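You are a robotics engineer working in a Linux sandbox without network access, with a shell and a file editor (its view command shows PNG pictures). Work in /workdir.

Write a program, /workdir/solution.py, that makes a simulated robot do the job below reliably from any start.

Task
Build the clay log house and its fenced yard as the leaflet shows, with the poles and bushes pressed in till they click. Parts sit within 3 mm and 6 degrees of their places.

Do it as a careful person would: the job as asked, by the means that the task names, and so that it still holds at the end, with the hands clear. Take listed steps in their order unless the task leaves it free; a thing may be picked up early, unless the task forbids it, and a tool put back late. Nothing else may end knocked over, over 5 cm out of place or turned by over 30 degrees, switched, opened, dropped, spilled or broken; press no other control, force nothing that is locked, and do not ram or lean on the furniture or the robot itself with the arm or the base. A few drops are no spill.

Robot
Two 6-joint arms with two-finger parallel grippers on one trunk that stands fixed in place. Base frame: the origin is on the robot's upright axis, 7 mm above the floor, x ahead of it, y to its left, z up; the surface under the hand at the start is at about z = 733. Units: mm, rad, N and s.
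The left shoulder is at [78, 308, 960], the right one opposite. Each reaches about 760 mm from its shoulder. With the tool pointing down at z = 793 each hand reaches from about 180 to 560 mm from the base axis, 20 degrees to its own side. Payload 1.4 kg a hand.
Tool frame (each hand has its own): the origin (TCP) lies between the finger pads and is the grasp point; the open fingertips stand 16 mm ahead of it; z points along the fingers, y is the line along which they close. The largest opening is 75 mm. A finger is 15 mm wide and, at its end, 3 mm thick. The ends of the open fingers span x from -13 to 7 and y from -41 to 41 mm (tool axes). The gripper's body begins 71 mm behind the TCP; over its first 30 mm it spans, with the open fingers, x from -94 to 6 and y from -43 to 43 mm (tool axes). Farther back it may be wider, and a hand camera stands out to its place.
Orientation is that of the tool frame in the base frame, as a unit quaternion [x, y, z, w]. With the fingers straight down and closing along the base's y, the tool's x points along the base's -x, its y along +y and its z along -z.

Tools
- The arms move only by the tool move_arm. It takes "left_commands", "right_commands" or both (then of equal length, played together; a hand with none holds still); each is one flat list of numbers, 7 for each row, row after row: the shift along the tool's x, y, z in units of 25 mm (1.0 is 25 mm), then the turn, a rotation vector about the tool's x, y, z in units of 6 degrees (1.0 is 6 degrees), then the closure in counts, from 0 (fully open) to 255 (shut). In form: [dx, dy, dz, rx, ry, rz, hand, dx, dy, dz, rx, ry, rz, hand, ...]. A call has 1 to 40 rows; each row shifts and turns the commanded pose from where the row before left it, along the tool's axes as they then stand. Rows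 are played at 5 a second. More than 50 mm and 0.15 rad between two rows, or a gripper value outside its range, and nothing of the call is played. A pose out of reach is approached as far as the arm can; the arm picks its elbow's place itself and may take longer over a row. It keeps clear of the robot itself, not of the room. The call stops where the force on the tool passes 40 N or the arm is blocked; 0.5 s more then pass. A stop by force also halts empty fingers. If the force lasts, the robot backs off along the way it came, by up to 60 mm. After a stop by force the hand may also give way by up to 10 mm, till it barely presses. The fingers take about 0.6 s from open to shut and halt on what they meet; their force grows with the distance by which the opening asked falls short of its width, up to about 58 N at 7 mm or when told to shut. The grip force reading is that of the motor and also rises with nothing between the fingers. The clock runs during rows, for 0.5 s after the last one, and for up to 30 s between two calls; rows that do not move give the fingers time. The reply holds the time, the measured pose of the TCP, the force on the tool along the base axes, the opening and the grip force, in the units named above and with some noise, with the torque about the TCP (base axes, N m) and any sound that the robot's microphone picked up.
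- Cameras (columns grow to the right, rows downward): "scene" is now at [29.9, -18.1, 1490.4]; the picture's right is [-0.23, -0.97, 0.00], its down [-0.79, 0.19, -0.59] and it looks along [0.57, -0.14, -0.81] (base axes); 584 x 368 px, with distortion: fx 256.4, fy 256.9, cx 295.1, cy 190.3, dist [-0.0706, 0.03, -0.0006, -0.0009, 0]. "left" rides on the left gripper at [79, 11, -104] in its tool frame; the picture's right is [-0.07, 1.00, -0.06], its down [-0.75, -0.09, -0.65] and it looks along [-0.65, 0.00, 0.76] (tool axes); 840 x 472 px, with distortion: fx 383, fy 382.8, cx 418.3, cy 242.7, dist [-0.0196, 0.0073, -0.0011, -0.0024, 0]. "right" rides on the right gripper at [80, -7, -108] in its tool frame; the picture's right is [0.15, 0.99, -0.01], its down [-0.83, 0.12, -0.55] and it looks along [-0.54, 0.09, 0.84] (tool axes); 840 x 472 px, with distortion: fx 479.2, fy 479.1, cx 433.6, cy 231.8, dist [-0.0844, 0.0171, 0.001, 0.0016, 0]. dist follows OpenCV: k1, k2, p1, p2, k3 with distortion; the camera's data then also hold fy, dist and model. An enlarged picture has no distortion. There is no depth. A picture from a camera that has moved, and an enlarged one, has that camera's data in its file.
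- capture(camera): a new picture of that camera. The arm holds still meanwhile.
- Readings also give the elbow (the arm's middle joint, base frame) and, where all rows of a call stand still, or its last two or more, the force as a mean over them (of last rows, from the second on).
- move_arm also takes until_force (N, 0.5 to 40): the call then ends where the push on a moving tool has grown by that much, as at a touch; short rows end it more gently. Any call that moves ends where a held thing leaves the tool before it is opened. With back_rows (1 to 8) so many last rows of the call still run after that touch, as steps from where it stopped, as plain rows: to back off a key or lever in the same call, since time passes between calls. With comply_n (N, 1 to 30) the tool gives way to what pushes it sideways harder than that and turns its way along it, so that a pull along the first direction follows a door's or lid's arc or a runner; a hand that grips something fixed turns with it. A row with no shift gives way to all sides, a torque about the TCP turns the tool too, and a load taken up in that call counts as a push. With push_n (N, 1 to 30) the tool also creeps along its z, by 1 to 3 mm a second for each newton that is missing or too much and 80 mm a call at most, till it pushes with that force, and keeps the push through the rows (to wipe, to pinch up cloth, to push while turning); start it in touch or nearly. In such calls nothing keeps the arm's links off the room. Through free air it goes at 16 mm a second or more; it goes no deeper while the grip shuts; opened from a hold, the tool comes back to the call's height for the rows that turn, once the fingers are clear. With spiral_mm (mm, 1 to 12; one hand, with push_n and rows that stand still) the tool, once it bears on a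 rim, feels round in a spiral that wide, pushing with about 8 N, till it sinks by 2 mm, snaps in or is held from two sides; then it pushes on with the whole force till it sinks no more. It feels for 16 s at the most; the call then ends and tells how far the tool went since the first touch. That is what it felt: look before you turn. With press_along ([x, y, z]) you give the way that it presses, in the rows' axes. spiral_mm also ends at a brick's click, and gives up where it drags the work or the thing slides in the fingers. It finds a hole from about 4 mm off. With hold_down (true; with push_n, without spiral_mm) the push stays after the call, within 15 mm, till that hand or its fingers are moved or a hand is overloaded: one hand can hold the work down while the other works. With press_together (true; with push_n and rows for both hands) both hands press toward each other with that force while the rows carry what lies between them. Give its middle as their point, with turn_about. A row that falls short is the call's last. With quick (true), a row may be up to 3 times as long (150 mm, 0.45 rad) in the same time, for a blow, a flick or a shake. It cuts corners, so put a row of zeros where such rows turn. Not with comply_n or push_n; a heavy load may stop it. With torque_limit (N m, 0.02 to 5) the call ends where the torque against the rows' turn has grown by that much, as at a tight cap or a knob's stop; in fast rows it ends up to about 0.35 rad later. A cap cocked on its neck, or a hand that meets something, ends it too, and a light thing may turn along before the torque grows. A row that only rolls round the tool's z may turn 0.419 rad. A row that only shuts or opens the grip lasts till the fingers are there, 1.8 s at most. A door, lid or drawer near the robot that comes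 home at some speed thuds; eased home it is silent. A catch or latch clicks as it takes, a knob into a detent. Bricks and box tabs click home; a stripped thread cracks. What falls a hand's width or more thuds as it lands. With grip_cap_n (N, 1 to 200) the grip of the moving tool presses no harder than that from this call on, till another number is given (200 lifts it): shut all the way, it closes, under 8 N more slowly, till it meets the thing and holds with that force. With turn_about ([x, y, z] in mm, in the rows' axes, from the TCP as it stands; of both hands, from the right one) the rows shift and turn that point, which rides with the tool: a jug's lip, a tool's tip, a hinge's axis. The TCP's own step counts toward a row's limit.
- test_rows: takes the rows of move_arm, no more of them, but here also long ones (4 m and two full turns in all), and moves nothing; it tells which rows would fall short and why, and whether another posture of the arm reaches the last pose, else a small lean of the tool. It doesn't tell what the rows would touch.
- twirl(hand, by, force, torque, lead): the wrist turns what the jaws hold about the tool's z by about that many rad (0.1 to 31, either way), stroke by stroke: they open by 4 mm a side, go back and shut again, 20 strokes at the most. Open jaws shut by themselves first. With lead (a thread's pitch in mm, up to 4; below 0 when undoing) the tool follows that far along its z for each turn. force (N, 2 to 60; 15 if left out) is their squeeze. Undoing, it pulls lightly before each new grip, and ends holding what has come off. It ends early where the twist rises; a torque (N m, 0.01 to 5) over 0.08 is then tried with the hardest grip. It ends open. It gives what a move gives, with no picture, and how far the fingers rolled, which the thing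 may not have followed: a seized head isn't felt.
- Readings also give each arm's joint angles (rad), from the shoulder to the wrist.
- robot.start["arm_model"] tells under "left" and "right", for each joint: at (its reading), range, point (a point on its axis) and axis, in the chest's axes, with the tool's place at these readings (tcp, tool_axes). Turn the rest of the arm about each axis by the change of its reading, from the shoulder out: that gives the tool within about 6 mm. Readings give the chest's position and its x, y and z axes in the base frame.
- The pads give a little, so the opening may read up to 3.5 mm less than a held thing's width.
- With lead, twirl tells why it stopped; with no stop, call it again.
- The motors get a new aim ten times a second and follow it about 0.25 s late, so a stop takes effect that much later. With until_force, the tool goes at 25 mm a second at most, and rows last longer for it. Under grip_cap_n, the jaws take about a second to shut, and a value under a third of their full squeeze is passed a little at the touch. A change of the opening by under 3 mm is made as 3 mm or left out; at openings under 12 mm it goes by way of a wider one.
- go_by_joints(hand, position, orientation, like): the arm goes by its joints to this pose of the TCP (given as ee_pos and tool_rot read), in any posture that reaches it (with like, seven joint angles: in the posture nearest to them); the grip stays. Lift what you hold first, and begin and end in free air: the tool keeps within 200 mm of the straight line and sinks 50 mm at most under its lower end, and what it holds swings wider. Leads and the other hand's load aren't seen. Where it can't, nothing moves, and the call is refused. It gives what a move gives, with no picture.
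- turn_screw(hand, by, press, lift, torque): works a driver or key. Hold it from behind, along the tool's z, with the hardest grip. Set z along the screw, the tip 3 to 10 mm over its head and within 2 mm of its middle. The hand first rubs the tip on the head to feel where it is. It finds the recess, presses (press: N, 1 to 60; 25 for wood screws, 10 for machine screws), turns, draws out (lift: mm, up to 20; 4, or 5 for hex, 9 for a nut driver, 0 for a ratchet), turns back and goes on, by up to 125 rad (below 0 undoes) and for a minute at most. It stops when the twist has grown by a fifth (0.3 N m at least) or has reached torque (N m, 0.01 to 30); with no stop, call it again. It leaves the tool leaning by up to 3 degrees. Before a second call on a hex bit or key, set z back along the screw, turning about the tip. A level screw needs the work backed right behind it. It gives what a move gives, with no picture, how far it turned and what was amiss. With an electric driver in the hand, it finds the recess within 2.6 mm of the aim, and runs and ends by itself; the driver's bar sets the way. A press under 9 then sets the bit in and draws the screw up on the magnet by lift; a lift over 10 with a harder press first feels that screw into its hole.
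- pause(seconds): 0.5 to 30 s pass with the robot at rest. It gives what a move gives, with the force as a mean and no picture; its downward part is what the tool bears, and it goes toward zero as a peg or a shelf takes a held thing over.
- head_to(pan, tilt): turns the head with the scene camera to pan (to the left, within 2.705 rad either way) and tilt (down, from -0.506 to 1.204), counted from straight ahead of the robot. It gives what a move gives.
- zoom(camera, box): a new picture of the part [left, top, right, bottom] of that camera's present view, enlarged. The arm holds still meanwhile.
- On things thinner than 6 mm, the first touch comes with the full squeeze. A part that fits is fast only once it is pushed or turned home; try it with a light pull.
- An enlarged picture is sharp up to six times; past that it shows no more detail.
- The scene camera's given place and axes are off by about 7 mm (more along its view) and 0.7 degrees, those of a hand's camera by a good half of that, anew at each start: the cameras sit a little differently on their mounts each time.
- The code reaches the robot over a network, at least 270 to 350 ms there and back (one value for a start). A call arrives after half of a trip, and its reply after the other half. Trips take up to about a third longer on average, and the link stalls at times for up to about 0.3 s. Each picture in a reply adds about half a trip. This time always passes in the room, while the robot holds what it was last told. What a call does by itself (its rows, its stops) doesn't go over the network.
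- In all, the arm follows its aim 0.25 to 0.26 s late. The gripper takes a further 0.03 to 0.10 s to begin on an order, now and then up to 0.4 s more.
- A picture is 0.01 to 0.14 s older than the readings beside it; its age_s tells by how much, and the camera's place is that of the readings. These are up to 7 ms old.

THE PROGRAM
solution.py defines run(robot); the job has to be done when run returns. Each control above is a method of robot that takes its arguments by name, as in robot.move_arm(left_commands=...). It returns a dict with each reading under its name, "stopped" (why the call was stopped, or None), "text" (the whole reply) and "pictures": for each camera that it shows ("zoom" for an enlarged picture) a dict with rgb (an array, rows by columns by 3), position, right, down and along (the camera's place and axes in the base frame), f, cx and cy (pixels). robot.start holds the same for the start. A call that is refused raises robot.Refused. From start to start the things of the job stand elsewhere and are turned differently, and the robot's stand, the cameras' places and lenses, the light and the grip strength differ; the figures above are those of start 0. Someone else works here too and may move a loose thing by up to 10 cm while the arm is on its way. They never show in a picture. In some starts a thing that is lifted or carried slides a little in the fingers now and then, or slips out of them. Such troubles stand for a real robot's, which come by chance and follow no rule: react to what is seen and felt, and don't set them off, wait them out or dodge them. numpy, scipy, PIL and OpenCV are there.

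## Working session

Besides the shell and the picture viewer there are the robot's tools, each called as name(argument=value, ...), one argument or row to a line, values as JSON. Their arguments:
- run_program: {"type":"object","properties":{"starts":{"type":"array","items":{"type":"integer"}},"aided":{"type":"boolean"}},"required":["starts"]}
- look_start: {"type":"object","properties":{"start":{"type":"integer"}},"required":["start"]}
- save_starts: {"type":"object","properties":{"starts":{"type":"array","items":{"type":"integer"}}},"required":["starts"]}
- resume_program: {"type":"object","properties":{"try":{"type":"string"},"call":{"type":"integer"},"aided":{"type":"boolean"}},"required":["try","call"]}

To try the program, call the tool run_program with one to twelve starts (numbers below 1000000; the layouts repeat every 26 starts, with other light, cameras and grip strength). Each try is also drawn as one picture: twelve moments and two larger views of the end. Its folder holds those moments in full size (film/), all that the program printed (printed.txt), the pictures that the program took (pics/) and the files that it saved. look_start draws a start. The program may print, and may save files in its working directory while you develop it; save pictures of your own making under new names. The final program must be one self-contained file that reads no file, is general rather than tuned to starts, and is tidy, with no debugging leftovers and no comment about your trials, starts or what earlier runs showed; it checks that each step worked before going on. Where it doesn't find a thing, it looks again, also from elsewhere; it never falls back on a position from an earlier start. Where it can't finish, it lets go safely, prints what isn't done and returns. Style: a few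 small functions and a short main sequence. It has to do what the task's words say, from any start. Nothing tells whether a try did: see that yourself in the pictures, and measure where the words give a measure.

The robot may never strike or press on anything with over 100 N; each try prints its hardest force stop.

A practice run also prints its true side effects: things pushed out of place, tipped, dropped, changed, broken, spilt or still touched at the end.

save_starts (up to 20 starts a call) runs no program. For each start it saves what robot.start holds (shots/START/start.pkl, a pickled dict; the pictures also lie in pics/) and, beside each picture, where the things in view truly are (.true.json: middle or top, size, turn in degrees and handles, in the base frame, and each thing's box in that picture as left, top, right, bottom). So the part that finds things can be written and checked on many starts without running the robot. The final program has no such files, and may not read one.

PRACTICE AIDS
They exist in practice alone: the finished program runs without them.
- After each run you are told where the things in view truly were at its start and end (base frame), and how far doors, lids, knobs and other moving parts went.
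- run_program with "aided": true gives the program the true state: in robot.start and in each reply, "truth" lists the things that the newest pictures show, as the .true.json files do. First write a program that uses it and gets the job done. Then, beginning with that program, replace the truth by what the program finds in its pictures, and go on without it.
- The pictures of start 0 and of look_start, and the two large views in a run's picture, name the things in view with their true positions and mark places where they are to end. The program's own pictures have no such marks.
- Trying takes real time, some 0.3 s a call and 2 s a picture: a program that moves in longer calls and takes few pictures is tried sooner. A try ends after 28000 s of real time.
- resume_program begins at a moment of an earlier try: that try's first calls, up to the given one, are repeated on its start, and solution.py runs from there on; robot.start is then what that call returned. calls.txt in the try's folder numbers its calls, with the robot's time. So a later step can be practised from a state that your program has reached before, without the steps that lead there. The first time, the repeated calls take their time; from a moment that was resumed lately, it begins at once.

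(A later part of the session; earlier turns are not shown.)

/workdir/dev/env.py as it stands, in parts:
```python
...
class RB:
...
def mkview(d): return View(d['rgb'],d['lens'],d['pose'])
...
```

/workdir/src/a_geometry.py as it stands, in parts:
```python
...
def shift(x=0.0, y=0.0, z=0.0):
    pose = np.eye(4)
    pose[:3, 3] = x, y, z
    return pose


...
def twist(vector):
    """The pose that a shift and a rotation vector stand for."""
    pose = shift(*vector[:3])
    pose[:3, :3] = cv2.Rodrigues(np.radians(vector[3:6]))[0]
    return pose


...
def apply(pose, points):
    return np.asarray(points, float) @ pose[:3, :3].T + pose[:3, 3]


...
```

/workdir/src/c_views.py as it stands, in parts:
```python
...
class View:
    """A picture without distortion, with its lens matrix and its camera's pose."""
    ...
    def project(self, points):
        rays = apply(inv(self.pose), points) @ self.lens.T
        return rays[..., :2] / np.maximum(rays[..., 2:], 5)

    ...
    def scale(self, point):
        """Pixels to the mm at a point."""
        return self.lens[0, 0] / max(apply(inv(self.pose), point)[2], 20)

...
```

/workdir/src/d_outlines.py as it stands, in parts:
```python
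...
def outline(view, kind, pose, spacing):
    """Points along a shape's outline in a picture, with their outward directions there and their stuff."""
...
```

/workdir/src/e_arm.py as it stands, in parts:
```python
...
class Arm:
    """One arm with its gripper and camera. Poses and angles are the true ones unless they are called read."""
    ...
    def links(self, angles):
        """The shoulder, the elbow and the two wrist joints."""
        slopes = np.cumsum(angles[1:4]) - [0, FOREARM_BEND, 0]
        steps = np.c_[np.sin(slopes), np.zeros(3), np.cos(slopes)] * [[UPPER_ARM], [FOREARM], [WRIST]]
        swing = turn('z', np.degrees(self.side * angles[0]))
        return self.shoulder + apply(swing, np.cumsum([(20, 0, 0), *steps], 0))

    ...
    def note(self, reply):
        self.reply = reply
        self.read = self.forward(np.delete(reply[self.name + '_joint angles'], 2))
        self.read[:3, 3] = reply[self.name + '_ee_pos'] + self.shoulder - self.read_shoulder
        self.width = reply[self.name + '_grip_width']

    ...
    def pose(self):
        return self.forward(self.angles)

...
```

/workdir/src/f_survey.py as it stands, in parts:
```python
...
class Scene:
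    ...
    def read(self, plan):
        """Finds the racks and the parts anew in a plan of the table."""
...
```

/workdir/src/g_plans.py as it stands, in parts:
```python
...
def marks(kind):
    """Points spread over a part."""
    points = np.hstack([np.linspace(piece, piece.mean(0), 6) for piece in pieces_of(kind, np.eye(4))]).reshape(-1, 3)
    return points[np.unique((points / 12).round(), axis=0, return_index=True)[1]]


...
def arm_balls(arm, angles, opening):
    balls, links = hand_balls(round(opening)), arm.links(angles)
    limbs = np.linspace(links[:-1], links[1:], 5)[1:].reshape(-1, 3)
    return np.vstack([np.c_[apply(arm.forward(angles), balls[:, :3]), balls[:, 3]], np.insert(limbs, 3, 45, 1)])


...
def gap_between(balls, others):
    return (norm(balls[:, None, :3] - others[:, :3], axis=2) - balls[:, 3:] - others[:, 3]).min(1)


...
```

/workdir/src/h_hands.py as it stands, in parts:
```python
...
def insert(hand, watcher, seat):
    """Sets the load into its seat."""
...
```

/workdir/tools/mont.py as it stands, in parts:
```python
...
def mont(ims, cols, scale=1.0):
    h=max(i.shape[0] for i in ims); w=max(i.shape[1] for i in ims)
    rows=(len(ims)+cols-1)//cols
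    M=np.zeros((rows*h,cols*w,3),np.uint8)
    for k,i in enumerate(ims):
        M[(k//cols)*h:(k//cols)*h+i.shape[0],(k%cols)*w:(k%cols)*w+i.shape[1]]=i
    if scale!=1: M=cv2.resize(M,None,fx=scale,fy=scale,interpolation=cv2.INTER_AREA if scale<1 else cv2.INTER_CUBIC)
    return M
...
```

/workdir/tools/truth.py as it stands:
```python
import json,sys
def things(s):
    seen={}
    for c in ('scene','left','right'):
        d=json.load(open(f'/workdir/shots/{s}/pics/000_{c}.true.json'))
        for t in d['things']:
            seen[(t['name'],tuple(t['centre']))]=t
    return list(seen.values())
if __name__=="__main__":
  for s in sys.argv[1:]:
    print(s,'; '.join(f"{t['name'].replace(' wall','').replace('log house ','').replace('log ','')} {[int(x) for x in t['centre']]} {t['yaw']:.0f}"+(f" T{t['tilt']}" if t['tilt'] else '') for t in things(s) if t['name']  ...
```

```bash
cd /workdir; grep -v "steer\|ckpt" runs/024_start1/dbg.txt | sed 's/  */ /g; s/\[ /[/g' | head -120
```

```text
cal [-0.71 0.51 -0.34 -0.42 -0.14 -0.59 -2.93 -4.59 3.65 0.01 0.01 0.19 -6.16 0.8 -0.17 -0.33 0.02 0.47 1.15 -0.11 -3.56 0.76 -0.13 1.57 -0.4 0.02 -0.05 7.43 5.6 0.12 10.83 -1.3 2.24
 -0.19] res [2.22 2.23 2.65 3.22]
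[66 96s] at [-1. 0.5 0.4 0.2 0.4 0.1]
[68 98s] gripped [-0.8 0.4 0.1 0.1 0.2 0.2] 3.8
[74 108s] hauled 120.46 [-122.8 -24.3 -1.9 0.2 1.4 0.1] [10.1, 5.9, 3.9]
[79 114s] lawn [18.6 -11.9 -0.9 -0.2 -0.3 12.3]
[86 125s] at [1.1 0.7 0.9 -0. 0. 0.1]
[87 126s] gripped [0. 0.4 0.2 -0.1 0.2 0.1] 3.8
[91 133s] hauled 71.53 [-72.4 -3.2 -1.7 -0.4 0.9 0.1] [10.0, -0.2, 1.2]
[96 139s] lawn [12.6 0.5 0.1 -0.7 -0.2 -8.1]
[97 142s] ===== lower side wall left
[103 148s] examine #1 lower side wall 0.79 [-2.3 1.7 -1.3 0.6 -0.9 -0.5]
[109 156s] at [-0.1 0.9 0.2 -0. 0. -0.1]
[110 157s] gripped [-0. 0.8 0.1 -0. 0. -0.1] 10.0
[116 164s] measure #2 lower side wall 0.55 [0.9 -6. -1.5 -0.3 -1.1 -2.1]
[124 174s] plunged [0.9 -1.3 -0.2 -0.3 -0.7 0.3] [-4.3 29.7 1.1 -2.5 -4.8 -0.8]
[125 176s] probe [-1. 0.9 59.4 0.3 0.5 -0.4]
[134 186s] plunged [-2.3 0.6 0.1 -0.2 -0.3 0.1] [-3.2 21.9 2.3 -2.1 3.4 1.2]
[135 187s] probe [2.2 -1.4 58.8 0.1 0.2 -0.2]
[139 191s] measure #3 lower side wall 0.57 [1. 1.6 1.3 0.1 -0.7 -0.2]
[147 200s] plunged [0.6 2.7 0.1 0.1 -0.6 -0.2] [1.6 21.6 5.3 0.4 -2.6 -0.7]
[148 202s] probe [-0.4 -2.8 58.4 -0.2 0.5 0.2]
[157 212s] plunged [-0.6 1.7 -1.4 -0.2 -0.3 0.2] [1.8 24. -1.6 -2.6 1.2 3.1]
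[158 214s] probe [0.6 -2.4 57.8 0. 0.2 -0.7]
[161 215s] measure #4 lower side wall 0.68 [-1.5 -1. 0.1 -0. 0.1 -0.1]
[169 226s] plunged [0.4 0.7 -1. -0.3 -0.2 -0.2] [4.3 27.6 5.4 -2.2 5.9 2.8]
[170 227s] probe [0.5 0.3 59.7 0.4 0.1 0.3]
[180 238s] plunged [-0.7 -0.9 -1. -0.3 -0.5 -0.2] [-1.7 24.8 11.9 -6.3 -2.1 -0.1]
[181 240s] probe [0.3 0.2 60.1 0.3 0.4 -0.1]
[182 241s] TROUBLE the lower side wall does not go in
[185 246s] ===== lower side wall left
[192 253s] examine #5 lower side wall 0.79 [-3.9 2.9 -0.8 0.8 0.5 -0.3]
[197 260s] at [-1.6 -0.1 0.5 0. 0.3 0. ]
[198 261s] gripped [-0.4 0.1 0.7 0. 0.1 0. ] 9.7
[205 270s] measure #6 lower side wall 0.36 [-1. -3.5 -5.5 -1. -5.6 -0.1]
[207 274s] plunged [0.3 -0.5 4.6 -0.6 -0.7 0. ] [-3.9 12.9 1.3 9.3 -7.9 -6.1]
[208 275s] probe [-1.9 -0.9 45.4 0.6 0.6 -0.2]
[209 277s] pushed 4 [-2.6 -0. -2.8 0.6 0.1 -0.2] [0.8, -2.2, 6.9] []
[212 282s] ===== door right
[217 287s] examine #7 door 0.69 [-3.2 -4. -2. 0.3 0.1 0. ]
[220 292s] at [-0.4 0.7 0.3 -0. 0.1 -0.1]
[221 293s] gripped [-0.5 0.4 -0.5 -0. 0.1 -0.1] 5.1
[230 305s] measure #8 door 0.52 [-4.2 -2.6 -2.5 -0.1 0.5 -2. ]
[238 315s] plunged [2.4 -0.6 2.4 0.2 -0.7 -0.4] [0.7 22.5 -1.4 4.2 -4.2 -3.5]
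[239 316s] probe [-2.2 0.3 5.1 -0.3 0.7 0.3]
[240 317s] pushed 4 [-0.8 -1.2 4.8 -0.4 0.6 -0.2] [0.5, 1.3, 8.6] []
[241 318s] pushed 9 [-1.6 -0.3 4.6 -0.2 0.5 0.1] [2.3, 2.1, 14.5] []
[242 320s] pushed 14 [-1.9 -0.6 3.3 -0.1 0.4 0. ] [1.6, 2.6, 17.4] []
[251 330s] plunged [-0.8 2.4 2.3 0.5 -0.6 0.2] [-0.5 21. 1.4 -2. 2.6 0.5]
[252 332s] probe [0.5 -2.2 5.2 -0.6 0.7 -0.2]
[253 333s] pushed 4 [-1. -0.5 5.6 -0.2 0.3 0. ] [4.2, 2.8, 7.2] []
[254 334s] pushed 9 [-1.7 -0.7 4. -0.6 0.3 -0.1] [-1.3, -1.2, 12.5] []
[255 335s] pushed 14 [-1.2 -1.4 3.3 -0.3 0.4 -0.1] [-0.1, -0.1, 16.6] []
[258 337s] measure #9 door 0.43 [-2.2 -4.8 -6.9 -1. -1. 5.1]
[266 348s] plunged [-0.9 -1.9 1.8 0.8 -0.3 -0.4] [1.9 14.6 -4.4 1.9 4.2 -4.3]
[267 349s] probe [-0.2 0.4 -0.5 -1.1 0.6 0.2]
[268 350s] pushed 4 [0.6 -0.2 -0.4 -0.2 0.2 0. ] [2.1, 2.3, 3.0] []
[271 355s] ===== doorway wall left
[276 361s] examine #10 doorway wall 0.78 [-3.7 4.5 -1.6 0.8 -0.6 0. ]
[278 365s] at [-1.2 -0.8 0.2 0.1 0.4 -0.2]
[279 366s] gripped [-1.1 -0.2 -0.2 0.1 0.4 -0.2] 10.0
[285 374s] TROUBLE the right arm finds no clear way
[288 379s] ===== plain end wall left
[292 383s] examine #11 plain end wall 0.76 [-3.1 2.8 0.2 0.8 -1.2 0.1]
[294 387s] at [-1.2 -0.6 -0.1 -0. 0.4 -0.1]
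[295 388s] gripped [-1.2 -0.5 -0.1 -0. 0.4 -0.1] 10.0
[304 400s] measure #12 plain end wall 0.72 [1.8 -0. -2.9 -0.6 0.1 -0.9]
[313 411s] plunged [1.2 1.7 0.8 -0.4 -0.1 -0.2] [1.8 24.6 -13.1 5. 4.3 -1.2]
[314 413s] probe [-2. -0.5 21. 0.6 0.1 -0.3]
[315 414s] pushed 4 [-0.9 0.8 -1.1 0. 0.4 -0.1] [2.0, -1.3, 5.3] []
[319 420s] ===== short fence right
[325 427s] examine #13 short fence 0.62 [-3.8 -1.7 -0.2 -0.2 0.4 0.2]
[328 432s] at [-1. 0.7 1. 0.2 0.1 0.2]
[329 433s] gripped [0.1 1. 0.6 0.2 -0.3 0.1] 5.7
[337 446s] measure #14 short fence 0.67 [-4.5 1.4 -4.1 0.1 0.9 0.2]
[345 456s] plunged [4.9 3.8 0.7 1.3 -0.8 -0.5] [0.1 35. -38.5 -14.3 -10.4 23.7]
[346 457s] probe [-4.3 -4.5 6.6 -0.8 0.3 1.3]
[358 471s] plunged [2.5 4.4 0.6 0.7 -0.3 -0.2] [-4.9 35.1 -37.8 -6.1 -5.3 24.8]
[359 473s] probe [-3.2 -4.2 6.8 -0.2 -0.2 1.1]
[363 476s] measure #15 short fence 0.66 [0.4 -0.3 -1. 0. -0.4 -0.6]
[374 490s] plunged [5.6 11.6 1.4 2. -1.2 -0. ] [-1.5 40.2 -52. -13.8 -0.6 25.1]
[375 491s] probe [-5.5 -11.8 5.5 -1.2 0.6 0.9]
[376 492s] pushed 4 [-5.5 -11.4 5.2 -1.2 0.6 0.9] [-2.7, -2.0, 13.6] []
[377 493s] pushed 9 [-6. -11.3 4.4 -1.1 0.5 0.9] [-0.5, -1.6, 17.7] []
[378 495s] pushed 14 [-6.6 -12.2 3.4 -1.1 0.5 0.9] [-0.9, 0.9, 24.3] []
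[390 509s] plunged [4.6 10.4 1.7 1.8 -1.2 0. ] [-0.4 38.9 -50.5 -13.5 -0.9 25.3]
[391 511s] probe [-4.3 -10.6 5.4 -1.1 0.5 0.9]
[392 512s] pushed 4 [-4.8 -10. 5. -0.9 0.4 0.9] [-1.4, -1.4, 14.2] []
[393 513s] pushed 9 [-5.1 -10.2 4.5 -1. 0.4 0.9] [-0.1, 2.5, 19.8] []
[394 514s] pushed 14 [-5.5 -10.3 3.9 -0.8 0.3 0.9] [-1.2, 1.2, 21.2] []
[398 518s] measure #16 short fence 0.64 [0.4 -0.7 0.6 -0. -0.4 -0.1]
[409 532s] plunged [7. 11.8 0.8 2.1 -1.1 -0. ] [7.6 40.6 -49.2 -31.5 0.9 22.7]
[410 534s] probe [-5.6 -13.1 6.1 -1.4 0.6 0.8]
[422 547s] plunged [3.9 6.9 1.1 1.4 -0.7 -0.3] [6.2 38.8 -44.2 -8.4 -4.5 27.3]
[423 549s] probe [-2.7 -8.2 6. -0.8 0.2 1.1]
[424 550s] TROUBLE the short fence does not go in
[429 558s] ===== short fence right
[437 567s] examine #17 short fence 0.62 [-3.2 -1.4 -1.1 -0. 0.3 0.3]
[439 570s] at [-0.9 0.7 1.1 0.1 -0.1 -0. ]
[440 572s] gripped [-1.8 0.5 -0.5 0. 0.2 -0. ] 5.7
[448 582s] measure #18 short fence 0.64 [-6.4 -1.9 -1.5 -0.7 0.7 0.1]
[454 590s] plunged [0.2 1.5 3.8 0.5 -0.6 -0.1] [-4.1 13.8 0.7 2.2 -6.3 -4. ]
[455 592s] probe [-0.2 -1.3 0.1 -0.5 0.7 0.2]
[456 593s] pushed 4 [-0.2 -0.7 0.7 -0.5 -0. -0.2] [1.3, 1.9, 3.5] []
[457 594s] pushed 9 [-0.4 -1.1 -0.2 -0.4 0.3 -0.1] [-1.1, -0.3, 7.8] []
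[461 600s] ===== long fence right
[467 606s] examine #19 long fence 0.66 [-4.2 -2.3 -1.2 -0.3 -0.6 0.6]
[469 610s] at [-0.8 -0.1 1.2 0. -0.1 -0.1]
[470 611s] gripped [-0.9 -0.5 0.5 0. -0.2 -0. ] 5.7
[478 622s] measure #20 long fence 0.62 [-1.7 -5.2 -2.9 -0.4 -0.4 0.6]
[487 633s] plunged [2.9 1. -0.6 0.4 -0.8 -0.3] [1.3 29.4 4.3 -3.5 -3.3 -4.6]
[488 635s] probe [-2.6 -0.9 8.1 -0.5 0.7 0.3]
[497 645s] plunged [2.4 0.8 -0. 0.5 -0.4 0. ] [2. 29.4 2.7 -4.2 3.1 0.3]
[498 646s] probe [-1.2 -1.3 7.9 -0.6 0.5 -0.1]
[502 650s] measure #21 long fence 0.61 [1. -0.5 -0.7 0. -0.6 -0.3]
[510 660s] plunged [2. -0.6 4. 0.3 -0.6 -0.3] [1.4 19.8 -0.1 7.7 -4.8 -5. ]
[511 661s] probe [-1.8 0.7 -0.8 -0.3 0.6 0.3]
[512 662s] pushed 4 [-0.3 -0.6 -0.2 -0. 0.1 0. ] [3.7, 4.7, 4.3] []
[515 667s] ===== long fence right
[523 676s] examine #22 long fence 0.65 [-3.7 -1.4 -2. -0.1 -1.5 0.9]
```

```bash
cd /workdir && sed 's/  */ /g; s/\[ /[/g' runs/024_start1/dbg.txt > /tmp/d.txt; grep -n "" /tmp/d.txt | sed -n 17,50p | cut -d' ' -f3-; grep -v "steer\|ckpt\|plunged\| at \|gripped" /tmp/d.txt | awk '/#22 /{f=1} f' | cut -d' ' -f3-; cat > tools/o.py <<'E'
import sys,cv2,numpy as np
sys.path.insert(0,'/workdir/tools'); from mont import mont
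d=sys.argv[1]; s=float(sys.argv[2]); ims=[cv2.imread(f'/workdir/runs/{d}/o{int(n):03d}.jpg') for n in sys.argv[3:]]
w=max(i.shape[1] for i in ims); ims=[np.pad(i,((0,0),(0,w-i.shape[1]),(0,0))) for i in ims]
cv2.imwrite('/workdir/v/a.png',mont(ims,1 if s>.6 else 2,s))
E
python3 tools/o.py 024_start1 1 2 4 14
```

```text
measure #2 lower side wall 0.55 [0.9 -6. -1.5 -0.3 -1.1 -2.1]
steer [0.3 0.6 -6.5 0.1 -0.1 -0.2] [-1.2 20.1 -8. 0. 0. -4.8] [-5.7 12.7 8.6 -6.4 -6.9 2.5]
steer [-1.7 1.3 -7.1 0.4 0.2 -0.4] [0.4 17.3 -1. 0. 0. -6.1] [-4.3 12.4 -11.3 -2.6 -4.8 2. ]
steer [-2.6 1.5 -7.8 0.3 0.3 -0.1] [0.9 16.8 2.5 0. 0. -0.8] [-4.8 9.5 -4.5 -6.6 -6.8 -8.5]
steer [-1.9 2.7 -6.8 0.4 0.3 0.1] [-2.2 13.6 4. 0. 0. -0.6] [3.6 10.5 2.7 0.1 -5. -7.7]
steer [-0.9 0.1 -4.5 0.1 -0.1 0.3] [0.7 11.9 -2.1 0. 0. 5.2] [-4.2 8.5 4.2 0. -4.7 -1.7]
steer [-1.6 2.7 -5.9 0.3 0.1 0.4] [-2.9 10.7 5.2 0. 0. 4.6] [2. 6.1 1.5 -2.2 -4.8 -2.4]
plunged [0.9 -1.3 -0.2 -0.3 -0.7 0.3] [-4.3 29.7 1.1 -2.5 -4.8 -0.8]
probe [-1. 0.9 59.4 0.3 0.5 -0.4]
steer [0.8 -0.8 -4.4 0. -0.1 -0.1] [0.4 16.5 -10.2 0. 0. -1.3] [0.3 -11. -3.8 0.4 3.2 -4.2]
steer [0.4 -0.4 -4.8 0.1 -0.1 -0.2] [0.3 16.4 -8.5 0. 0. -2.4] [0.3 -11.9 -13.1 -0.9 3.2 -5.3]
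steer [-3.4 1.9 -8.6 0.5 0.4 -0.1] [1.3 17.4 4.8 0. 0. -1.1] [2.3 -14.4 -2.2 -6.5 5.5 -3.3]
steer [-2.1 3. -8.1 0.4 0.4 0.2] [-2.6 16.3 4.6 0. 0. 0.8] [1.4 -14.1 8.4 -4.6 3.2 -2.2]
steer [-1.8 0.2 -6.5 0.2 0.2 0. ] [1.9 16.2 -1.6 0. 0. 2.2] [-3.1 -12.9 4.4 -2.2 3.2 -0.7]
steer [-0.8 1.7 -6.7 0.2 0.2 0.2] [-2. 16.6 -1.4 0. 0. 1.3] [3.1 -13. -6.6 -3. 3.3 -1.6]
plunged [-2.3 0.6 0.1 -0.2 -0.3 0.1] [-3.2 21.9 2.3 -2.1 3.4 1.2]
probe [2.2 -1.4 58.8 0.1 0.2 -0.2]
measure #3 lower side wall 0.57 [1. 1.6 1.3 0.1 -0.7 -0.2]
steer [1.3 -0.6 -3.6 -0.2 -0.5 -0. ] [-0.6 14.6 -10.5 0. 0. -1.4] [-1.2 -18.8 0.8 -4.7 -7.6 4.7]
steer [-2. 0.9 -5.8 0.3 0. -0.3] [1.4 13.2 0.7 0. 0. -4.3] [-3.2 -18.7 -7.9 -2.5 -6.6 2.1]
steer [-0.5 2.4 -5.5 0.3 0. -0. ] [-3.4 12.8 0.2 0. 0. -4.1] [1.6 -18. -10.2 -0.8 -6.6 2.3]
steer [-1.9 0.8 -5.6 0.4 0. -0.4] [1.5 13. 0.3 0. 0. -5. ] [-2.6 -15.7 -13.9 2.6 -4.5 2.1]
steer [-1.8 3.6 -7. 0.4 0.2 -0. ] [-3.7 13.2 5.5 0. 0. -4.4] [0.4 -19.6 -1.3 -4.1 -6.7 2. ]
steer [-1.8 0.8 -5.4 0.3 0.1 -0.4] [1.2 12.7 0.1 0. 0. -5.5] [-3.7 -15.4 -2.2 3.3 -6.7 0.9]
plunged [0.6 2.7 0.1 0.1 -0.6 -0.2] [1.6 21.6 5.3 0.4 -2.6 -0.7]
probe [-0.4 -2.8 58.4 -0.2 0.5 0.2]
steer [-1.2 1.8 -5.5 0.2 0.2 0.1] [-1.5 12.3 1.1 0. 0. -0.6] [0.3 -17.6 11.9 -1. 1.3 1.8]
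steer [0.7 -1.7 -2.9 -0.1 -0.4 -0.2] [2.3 12.9 -10.3 0. 0. -1.6] [-1.9 -16.3 0.1 0.5 3.3 1.5]
steer [0.5 0.9 -4.4 -0. -0.1 0.1] [-2.2 13.2 -5. 0. 0. -1.2] [1.9 -16.6 -9.7 -0.8 1.2 1.2]
steer [-2.4 0.5 -5.7 0.3 0.1 -0.2] [2.4 12.6 1.3 0. 0. -1.4] [-1.7 -16.8 -9. -0.2 3.3 1.6]
steer [0.3 1.4 -5. 0. -0. 0.1] [-2.7 13.9 -3.7 0. 0. -1.8] [1.3 -17.1 4.9 -2.6 1.2 0.6]
steer [-2.2 0.3 -6. 0.3 0.1 -0.2] [2.5 14.2 -0.1 0. 0. -1.3] [-1.6 -15.3 -8.7 -0.3 3.3 1.7]
plunged [-0.6 1.7 -1.4 -0.2 -0.3 0.2] [1.8 24. -1.6 -2.6 1.2 3.1]
probe [0.6 -2.4 57.8 0. 0.2 -0.7]
examine #22 long fence 0.65 [-3.7 -1.4 -2. -0.1 -1.5 0.9]
measure #23 long fence 0.61 [-2.1 5.3 0.6 -0.9 -0.7 -0.2]
probe [0.7 -1.3 -0.1 -0.7 0.3 -0.3]
pushed 4 [0.5 0.5 0.1 -0.3 0.1 0.1] [4.0, 2.3, 0.9] []
===== pole right
examine #24 pole 0.55 [-5.6 -4.8 -2. 0.2 1.7 -0.8]
measure #25 pole 0.67 [-4.5 -6.6 -4.9 -7.2 -0.6 0.2]
probe [-1.5 -1.4 -2.7 -0.2 0.8 0.2]
pushed 10 [-3.2 -0.5 -4.2 -0.3 0.7 0.2] [2.4, 2.6, 8.8] []
pushed 18 [-4.9 -1.3 -6.6 -0.5 0.8 0. ] [3.8, 4.5, 15.3] []
pushed 26 [-8.3 -4.1 -10.6 -1.1 1.4 0.2] [1.6, 2.1, 19.6] []
pushed 32 [-7.8 -5.9 -12. -1.3 1.6 0.2] [2.3, 2.9, 27.0] []
probe [0.4 1.1 3.3 -0.4 0.3 0.3]
pushed 10 [1. -1. 1.9 -0.1 -0.1 -0.2] [3.0, 2.1, 12.3] []
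pushed 18 [-2.3 -1.2 -1.2 -0.3 0.2 0.2] [-0.3, 0.0, 19.3] []
pushed 26 [-5.3 -3.3 -4.6 -0.7 0.7 0.2] [0.7, 1.1, 24.3] []
pushed 32 [-6.6 -5.8 -10.7 -1.3 1.4 0.1] [2.3, 3.2, 27.7] []
measure #26 pole 0.68 [1.3 0. 2. 6.2 0.5 -0.7]
probe [1.8 1.1 6.1 -0.4 -0. 0. ]
probe [-0.1 0.7 6.1 -0.1 0.2 -0.3]
measure #27 pole 0.69 [-0.5 2.1 0.3 1.3 0.4 -0.5]
probe [-1.5 -0.8 6.9 -0.8 0.2 0.2]
probe [-1.8 2.2 0.9 -0.3 0. 0.1]
pushed 10 [-1.1 0.3 -0.5 -0.1 0.2 0.1] [4.5, 4.5, 10.0] []
pushed 18 [-3.4 -0.1 -4.4 -0.3 0.4 0.1] [-0.5, -0.7, 16.8] []
pushed 26 [-5.8 -1.8 -7.7 -0.7 0.9 0.1] [2.8, 2.8, 21.5] []
pushed 32 [-7.6 -3.1 -11.8 -0.9 1.5 0.2] [-0.5, -1.4, 25.7] []
TROUBLE the pole does not go in
===== pole right
examine #28 pole 0.63 [-5. -3.4 -1.6 0. 1.3 0.2]
measure #29 pole 0.69 [4.2 -2.9 -0.9 0.7 -0.1 -0.6]
probe [1.3 -0.8 0.4 -0.5 0.5 -0.1]
pushed 10 [0.2 -1.3 -0.6 -0.1 -0.2 0. ] [-0.8, -0.4, 9.6] []
pushed 18 [-0.6 -1. -2.5 -0.3 -0. 0. ] [-1.6, -1.1, 15.1] []
pushed 26 [-0.4 -2.3 -4.9 -0.4 0.1 -0.1] [0.1, 0.1, 21.6] []
pushed 32 [-2.4 -2.8 -6.7 -0.6 0.4 0. ] [-0.4, -0.1, 25.2] []
probe [-0.6 -1.6 -0.9 -0.5 0.4 -0.2]
pushed 10 [-0.7 -2. -1.1 -0.4 -0. -0.2] [3.8, 0.6, 9.4] []
pushed 18 [-1.9 -1.8 -3.1 -0.5 0.2 -0.1] [-4.7, -3.1, 15.0] []
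pushed 26 [-1.4 -2.5 -4.2 -0.5 0.3 -0.2] [0.4, -1.3, 20.9] []
pushed 32 [-4.2 -3.5 -7. -0.8 0.8 -0.1] [-0.6, -2.1, 26.2] []
measure #30 pole 0.63 [0.1 3.2 -2.3 0.5 -0.2 -1. ]
probe [-0.5 -2.2 -3.2 -0.3 -0.7 0.2]
pushed 10 [-0.7 -3.1 -4. -0.5 0.4 -0.2] [-3.0, -2.5, 7.4] []
pushed 18 [-1.5 -2.8 -4.9 -0.6 0.3 -0.1] [-1.6, -0.4, 14.3] []
pushed 26 [-1.5 -3. -6.1 -0.6 0.3 -0.1] [1.2, -0.3, 22.3] []
pushed 32 [-3.9 -4.5 -8.7 -0.8 0.6 -0.1] [0.4, -0.3, 24.6] []
probe [-0.8 -2.4 -3.4 -0.7 0.6 -0.2]
pushed 10 [-0.7 -2.4 -3.4 -0.5 0.1 -0. ] [3.1, 0.2, 9.3] []
pushed 18 [-1.2 -2.4 -4.9 -0.5 0.1 -0.1] [0.3, -1.2, 15.6] []
pushed 26 [-1.3 -3.7 -6.3 -0.6 0.3 -0.2] [-1.9, -1.8, 21.5] []
pushed 32 [-3.9 -3.6 -8.6 -0.7 0.7 -0.1] [0.2, -0.9, 24.9] []
measure #31 pole 0.64 [-0.3 3.8 -1.7 1. -0.8 -0.9]
probe [-1.7 -2.9 -5.1 0.2 -0.8 -1.2]
pushed 10 [-2.2 -2.7 -5.4 -0.2 0.1 -0.4] [-5.7, -3.8, 7.7] []
pushed 18 [-2.3 -3. -6.5 -0.5 0.4 -0.4] [-4.6, -3.6, 12.9] []
pushed 26 [-2.9 -3.9 -7.6 -0.6 0.7 -0.4] [-4.9, -2.8, 18.3] []
pushed 32 [-4.9 -4.1 -9.7 -0.7 0.8 -0.1] [-0.3, -0.9, 24.8] []
probe [-1.8 -2.5 -4.5 -0.5 1.2 -0.2]
pushed 10 [-1.7 -2.5 -4.8 -0.3 0.7 -0.2] [3.5, 0.6, 9.3] []
pushed 18 [-1.7 -2.9 -6.1 -0.4 0.5 -0.2] [2.4, 0.5, 15.7] []
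pushed 26 [-2.2 -3.5 -7.4 -0.5 0.7 -0.2] [0.1, -0.5, 20.4] []
pushed 32 [-3.9 -3.6 -9.4 -0.6 0.9 -0.1] [-2.4, -2.2, 24.2] []
TROUBLE the pole does not go in
===== window wall left
examine #32 window wall 0.83 [-4.4 4.4 -2.3 0.7 -0.1 -0.1]
measure #33 window wall 0.39 [-0.3 10. -4.3 -5.2 -0.3 1.3]
probe [0. -0.8 27.2 0.4 0.1 0.2]
probe [0. 0.5 27.1 -0. 0.2 0. ]
measure #34 window wall 0.37 [-2.1 3.3 -4.2 -4.5 1.6 3.1]
probe [-3.5 7. 23.3 -4.8 2.2 2.5]
probe [-5.7 4.4 23.1 -4.6 2. 2. ]
measure #35 window wall 0.45 [2.7 -0.2 0.9 -1.5 -1.5 -3.9]
probe [-4.2 6.3 22.9 -5. 2.1 2.6]
probe [-4. 6.5 22.5 -5.6 2.5 2.5]
TROUBLE the window wall does not go in
===== window wall left
examine #36 window wall 0.8 [-2.2 2.3 -3.5 -0.4 1.4 -0.3]
measure #37 window wall 0.63 [-4.5 -1. 0.2 1.7 -0.8 3.1]
probe [-0.9 -0.1 11.6 0.7 0.2 0.2]
pushed 4 [0.1 0.5 -0.4 0. 0.1 0.3] [0.2, -1.9, 7.2] []
===== gable left
examine #38 gable 0.66 [-4.6 3.2 -1.3 0.8 -0.6 -0.4]
measure #39 gable 0.55 [-0.9 2.8 -2.2 1.7 -1.1 -0.9]
probe [2.4 -2.1 8.5 0. 0.2 0.4]
probe [0.6 -2.1 8.6 0. 0. -0.1]
measure #40 gable 0.61 [-1.2 1.6 -0.4 -1.4 1.3 3.1]
probe [-0.8 -0.7 -1.7 0.2 0.8 0.3]
pushed 4 [-0.4 -0.8 -1.2 -0.1 0.1 -0.2] [4.1, -6.0, 3.8] []
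===== gable left
examine #41 gable 0.71 [-1.7 2.4 -3.6 0.9 -0.2 0.1]
measure #42 gable 0.7 [2.4 1.1 0.9 1.4 0.8 0.3]
probe [10. -4.5 -0.7 -1.4 -3.6 -0.2]
pushed 4 [9.6 -2.8 -0.9 -0.7 -1.5 0.1] [1.9, 0.2, 1.9] []
===== beam None
===== roof half None
===== roof half right
examine #43 roof half 0.42 [-2.7 -3. -1.3 -1.4 0.1 0.1]
measure #44 roof half 0.39 [1.6 1.5 -4.3 0.7 -0.4 1.9]
probe [-2.1 -1.9 -8.7 -1.1 1.2 -0.4]
pushed 4 [-3.3 -2.2 -8.1 -0.9 1.2 0.1] [2.9, 3.5, 1.2] []
```

View /workdir/v/a.png

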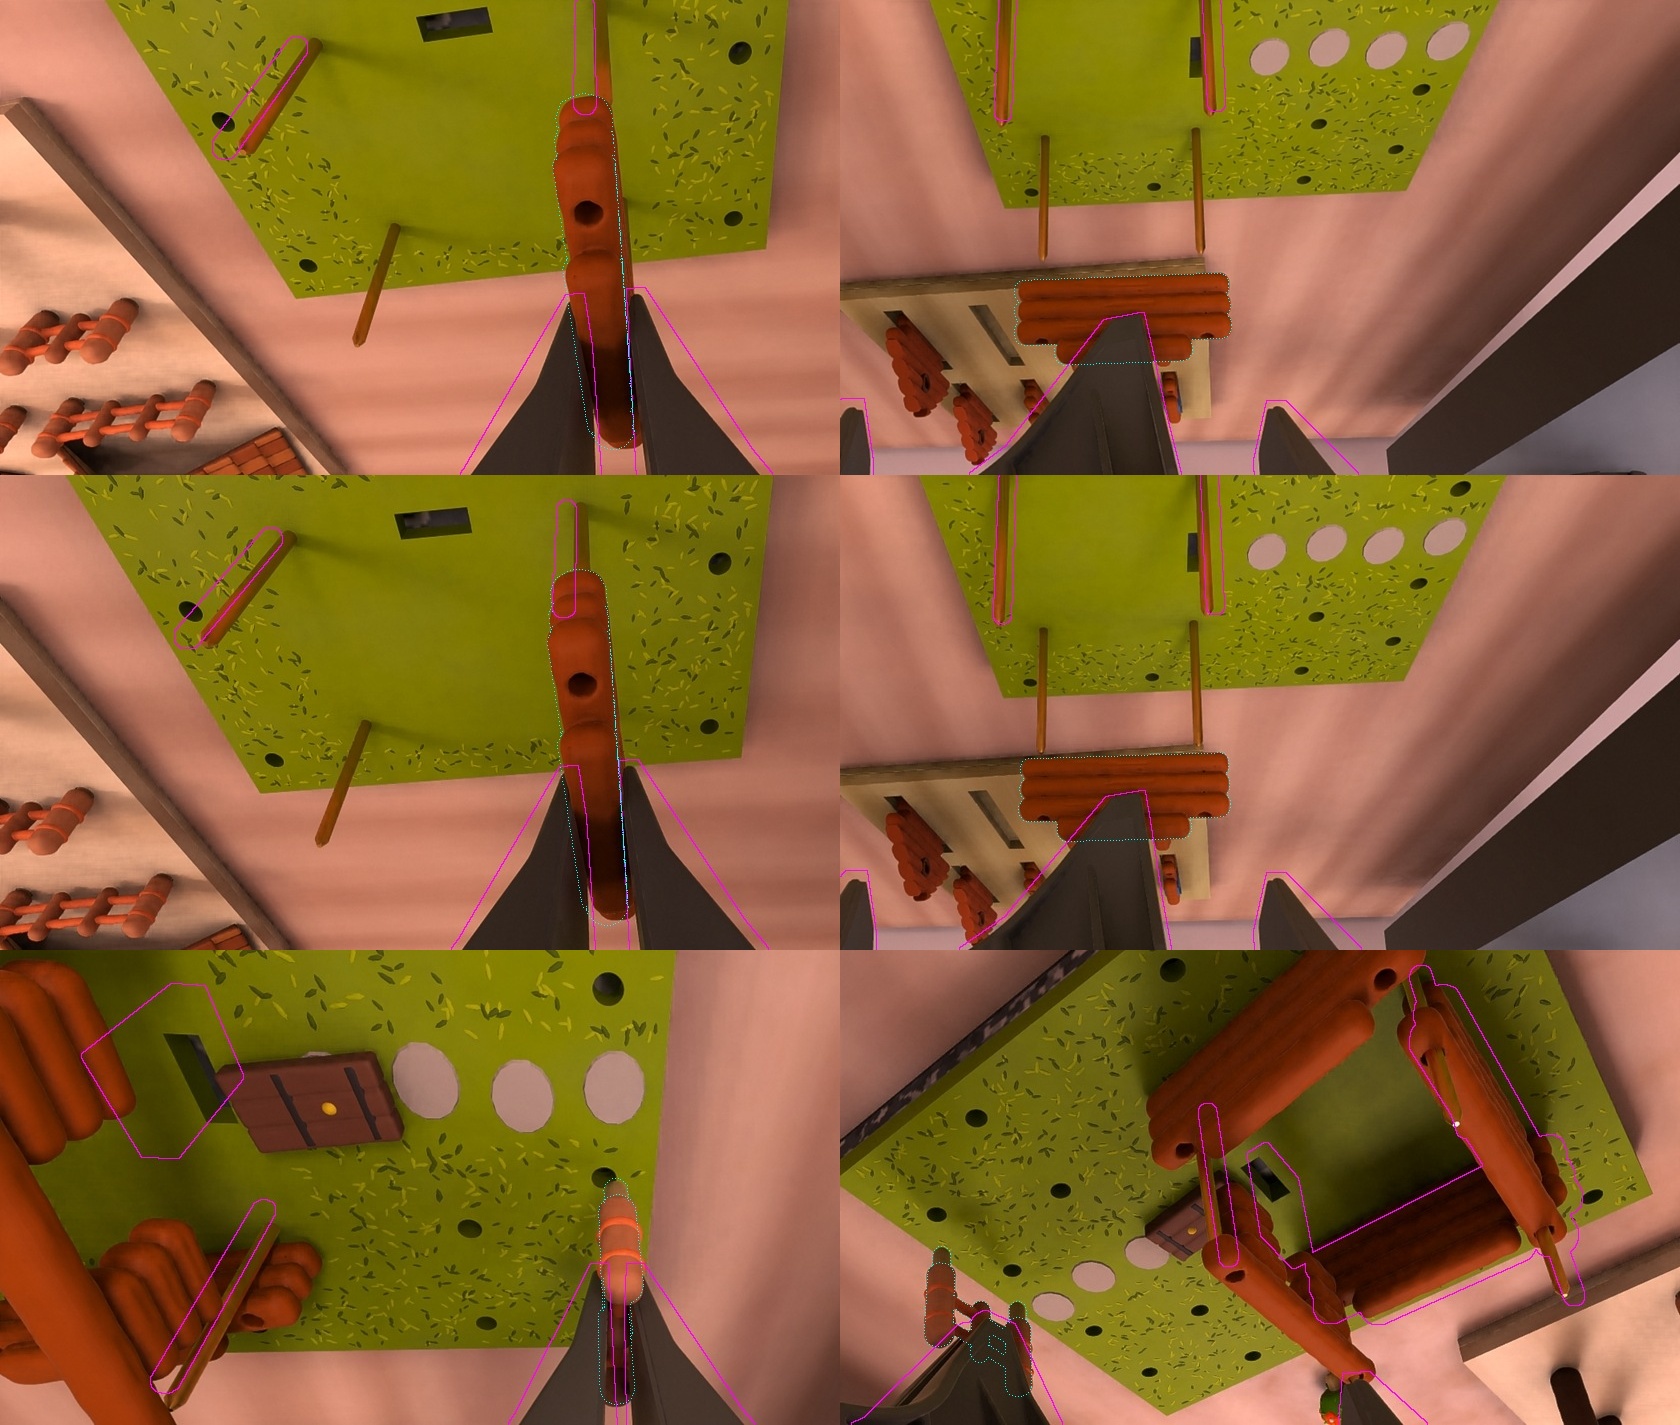

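```bash
cd /workdir && python3 - <<'E'
import pickle,re,collections
D=pickle.load(open('runs/024_start1/log.pkl','rb'))
c=collections.defaultdict(list)
for i,(n,k,r) in enumerate(D['replies']):
    for l in r['text'].split('\n'):
        c[re.sub(r'-?[\d.]+','#',l)[:150]].append(i+1)
for k,v in c.items(): print(len(v),v[:6] if len(v)<30 else '',k)
E
python3 tools/o.py 024_start1 .55 8 9 29 30 31 44; ls runs/024_start1/pics | tail -2
```

```text
898  time_s: #
898  left_ee_pos: [#, #, #]
898  left_tool_rot: [#, #, #, #]
898  left_wrist_force: [#, #, #]
898  left_torque: [#, #, #]
898  left_grip_width: #
898  left_gripper_force: #
898  left_joint angles: [#, #, #, #, #, #, #]
898  left_elbow: [#, #, #]
898  right_ee_pos: [#, #, #]
898  right_tool_rot: [#, #, #, #]
898  right_wrist_force: [#, #, #]
898  right_torque: [#, #, #]
898  right_grip_width: #
898  right_gripper_force: #
898  right_joint angles: [#, #, #, #, #, #, #]
898  right_elbow: [#, #, #]
898  chest position: [#, #, #]
898  chest axes: [[#, #, #], [#, #, #], [#, #, #]]
898  head pan, tilt: [#, #]
137  # times; it has an f, cx and cy of its own
311  left joints allow a turn about the tool's z of: [#, #]
74  left_mean force: [#, #, #]
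74  right_mean force: [#, #, #]
426  right joints allow a turn about the tool's z of: [#, #]
3 [336, 820, 821] left hand out of reach, approached as far as the arm can: row # (row #: the arm would meet the other arm; short by # mm and # rad)
3 [339, 340, 368] right hand out of reach, approached as far as the arm can: row # (row #: the arm would meet the other arm; short by # mm and # rad)
2 [650, 686] heard: snap
992_zoom.json
992_zoom.png
```

View /workdir/v/a.png

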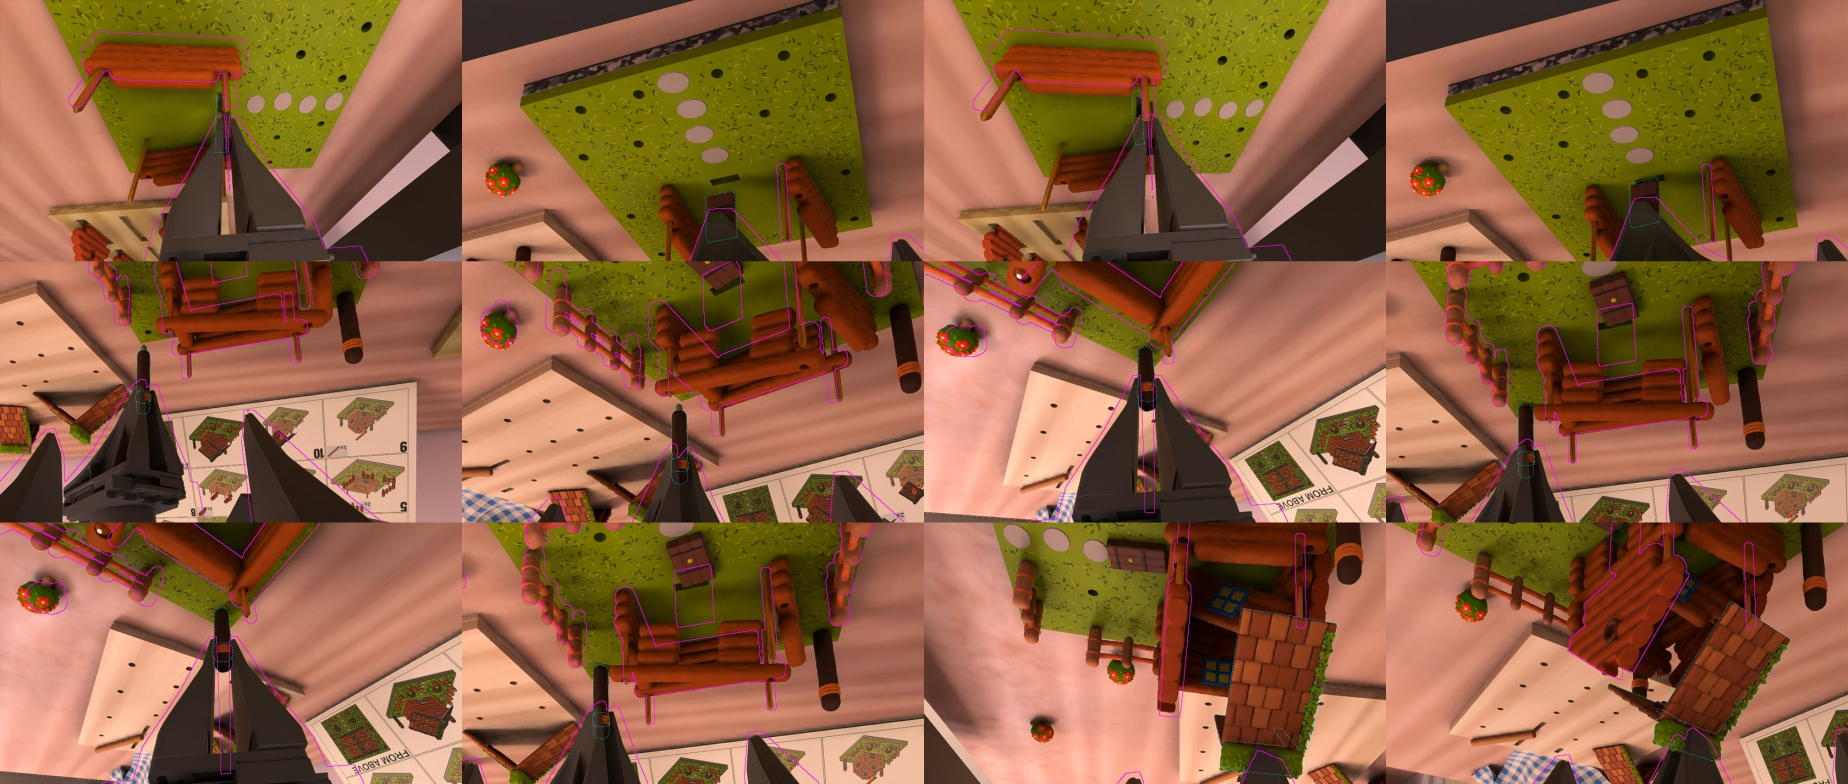

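```bash
cd /workdir && grep -n "^\[6\(4[789]\|5[0-3]\|8[4-8]\) " /tmp/d.txt | cut -d: -f2; cat > dev/an6.py <<'E'
exec(open('/workdir/dev/env.py').read())
D=pickle.load(open(f'runs/{sys.argv[1]}/log.pkl','rb')); rb=RB(D['start']); arms={n:Arm(rb,n) for n in ('left','right')}; R=[]
for i,(n,k,r) in enumerate(D['replies']):
    if 'time_s' not in r: continue
    for nm,a in arms.items():
        q0,c0=a.angles,a.aim; a.note(r); rows=None
        if n=='go_by_joints' and k['hand']==nm:
            a.command=shift(*k['position']); a.command[:3,:3]=Rotation.from_quat(k['orientation']).as_matrix(); rows=[]
        if nm+'_commands' in k:
            rows=np.reshape(k[nm+'_commands'],(-1,7))
            for w in rows: a.command=a.command@twist(np.r_[w[:3]*25,w[3:6]*6])
        if rows is not None: R.append((i+1,nm,len(rows),q0,c0,a.angles,a.aim,r[nm+'_gripper_force'],a.width))
    if 'other arm' in r['text']:
        A,B=[arm_balls(a,a.angles,75) for a in arms.values()]; print(i+1,'gap',gap_between(A,B).min().round(),[a.links(a.angles)[2:].round() .tolist()+[a.pose[:3,3].round().tolist()] for a in arms.values()])
if __name__=='__main__' and len(sys.argv)>2:
  for nm in arms:
    X=[r for r in R if r[1]==nm and r[2]==1]; dq=np.array([r[5]-r[3] for r in X])*1e3; lag=np.array([r[6]-r[5] for r in X])*1e3; pre=np.array([r[6]-r[3] for r in X])*1e3
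    for j in range(6):
        o=[]
        for sg in (1,-1):
            m=(dq[:,j]*sg>1.5)&(abs(lag[:,j])<25); o.append(np.percentile(lag[m,j],(10,50,90)).round(1))
        print(nm,j,*o,'stuck',np.percentile(pre[abs(dq[:,j])<.5,j],(3,97)).round(1))
  print(sorted({(round(r[8]),round(r[7])) for r in R if r[7]>5}))
  import matplotlib; matplotlib.use('Agg')
E
python3 dev/an6.py 024_start1 x 2>&1 | tail -24
```

```text
[647 838s] plunged [1.6 -1.1 0.9 0.4 -0.1 -0.1] [0.4 22.1 -11.2 2.5 0.3 -0.7]
[648 839s] probe [-1.8 2.2 0.9 -0.3 0. 0.1]
[649 841s] pushed 10 [-1.1 0.3 -0.5 -0.1 0.2 0.1] [4.5, 4.5, 10.0] []
[650 842s] pushed 18 [-3.4 -0.1 -4.4 -0.3 0.4 0.1] [-0.5, -0.7, 16.8] []
[651 844s] pushed 26 [-5.8 -1.8 -7.7 -0.7 0.9 0.1] [2.8, 2.8, 21.5] []
[652 847s] pushed 32 [-7.6 -3.1 -11.8 -0.9 1.5 0.2] [-0.5, -1.4, 25.7] []
[653 849s] TROUBLE the pole does not go in
[684 890s] pushed 10 [0.2 -1.3 -0.6 -0.1 -0.2 0. ] [-0.8, -0.4, 9.6] []
[685 891s] pushed 18 [-0.6 -1. -2.5 -0.3 -0. 0. ] [-1.6, -1.1, 15.1] []
[686 893s] pushed 26 [-0.4 -2.3 -4.9 -0.4 0.1 -0.1] [0.1, 0.1, 21.6] []
[687 896s] pushed 32 [-2.4 -2.8 -6.7 -0.6 0.4 0. ] [-0.4, -0.1, 25.2] []
336 gap 58.0 [[[410.0, 147.0, 1196.0], [405.0, 149.0, 1122.0], [387.0, 127.0, 953.0]], [[260.0, 17.0, 1059.0], [266.0, 27.0, 986.0], [266.0, 16.0, 814.0]]]
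339 gap 58.0 [[[410.0, 147.0, 1196.0], [405.0, 149.0, 1122.0], [387.0, 127.0, 953.0]], [[260.0, 18.0, 1054.0], [267.0, 28.0, 981.0], [266.0, 19.0, 809.0]]]
340 gap 58.0 [[[410.0, 147.0, 1196.0], [405.0, 149.0, 1122.0], [387.0, 127.0, 953.0]], [[260.0, 17.0, 1054.0], [267.0, 28.0, 981.0], [266.0, 19.0, 809.0]]]
368 gap 52.0 [[[401.0, 191.0, 1121.0], [389.0, 195.0, 1048.0], [351.0, 144.0, 888.0]], [[259.0, 16.0, 1049.0], [265.0, 25.0, 976.0], [262.0, 12.0, 804.0]]]
820 gap 44.0 [[[408.0, -19.0, 1107.0], [410.0, -21.0, 1033.0], [396.0, 3.0, 863.0]], [[360.0, -211.0, 1182.0], [385.0, -204.0, 1113.0], [400.0, -136.0, 956.0]]]
821 gap 44.0 [[[409.0, -20.0, 1104.0], [410.0, -22.0, 1030.0], [396.0, 4.0, 861.0]], [[360.0, -211.0, 1182.0], [385.0, -204.0, 1113.0], [400.0, -135.0, 956.0]]]
left 0 [1.2 3.1 4.9] [-4.  -2.2  1.9] stuck [-5.8 30.6]
left 1 [-21.3   3.3  11.1] [-22.6 -15.3  10.5] stuck [-20.7  71.6]
left 2 [-10.    2.4  11.4] [-12.4  -4.5   5.8] stuck [-62.4   9.8]
left 3 [-11.4  -2.4   8.8] [-12.5  -2.5   7.8] stuck [-16.3  61.4]
left 4 [-6.7  2.   7. ] [-8.2 -1.9  5.9] stuck [-21.6  74.1]
left 5 [-2.3  1.7  4.6] [-20.6  -1.8   3.4] stuck [-29.8   4.9]
right 0 [-0.3  2.7  4.6] [-4.5 -2.1  1.7] stuck [-6.5  8.4]
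right 1 [-15.3   7.5  16.1] [-17.2 -10.6   9.2] stuck [-55.3  30.9]
right 2 [-9.   2.5 10.6] [-17.5  -9.5   3.5] stuck [-61.9  17.3]
right 3 [-14.7  -5.5   4.2] [-14.6  -3.7   5.3] stuck [-21.5  32.3]
right 4 [-6.1  0.6  7.6] [-13.5  -2.2   5.1] stuck [-26.8   7.6]
right 5 [-5.2  0.7  7. ] [-15.3  -3.2   3.5] stuck [-9.4 29.4]
[(4, 51), (4, 52), (5, 50), (5, 51), (5, 52), (6, 50), (6, 51), (6, 52), (8, 50), (8, 51), (8, 52), (10, 50), (10, 51), (10, 52), (11, 50), (11, 51), (11, 52)]
Traceback (most recent call last):
  File "/workdir/dev/an6.py", line 24, in <module>
    import matplotlib; matplotlib.use('Agg')
    ^^^^^^^^^^^^^^^^^
ModuleNotFoundError: No module named 'matplotlib'
```

```bash
cd /workdir && cat > tools/oc.py <<'E'
# crops round the fitted thing: oc.py run half n n n
exec(open('/workdir/dev/env.py').read())
d=sys.argv[1]; h=float(sys.argv[2]); ims=[]
for n in sys.argv[3:]:
    V,t=pickle.load(open(f'/workdir/runs/{d}/o{int(n):03d}.pkl','rb'))
    for x in V:
        v=mkview(x); c=apply(t['pose'],marks(t['kind']).mean(0)); p=v.project(c); k=200/(h*v.scale(c)); M=np.array([[k,0,200-k*p[0]],[0,k,200-k*p[1]],[0,0,1]])
        im=bgr(cv2.warpAffine(v.rgb,M[:2],(400,400),flags=cv2.INTER_CUBIC)); im=(255*(im/255)**.7).astype(np.uint8); w=View(im,M@v.lens,v.pose)
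        for q in w.project(outline(w,t['kind'],t['pose'],h/30)[0]).round().astype(int): cv2.circle(im,q.tolist(),0,(255,255,0))
        im=np.ascontiguousarray(im[::-1,::-1]); cv2.putText(im,n,(5,20),0,.6,(255,255,255),2); ims.append(im)
cv2.imwrite('/workdir/v/a.png',mont(ims,4,1))
E
python3 tools/oc.py 024_start1 35 8 9 25 26
```

```text
(no output)
```

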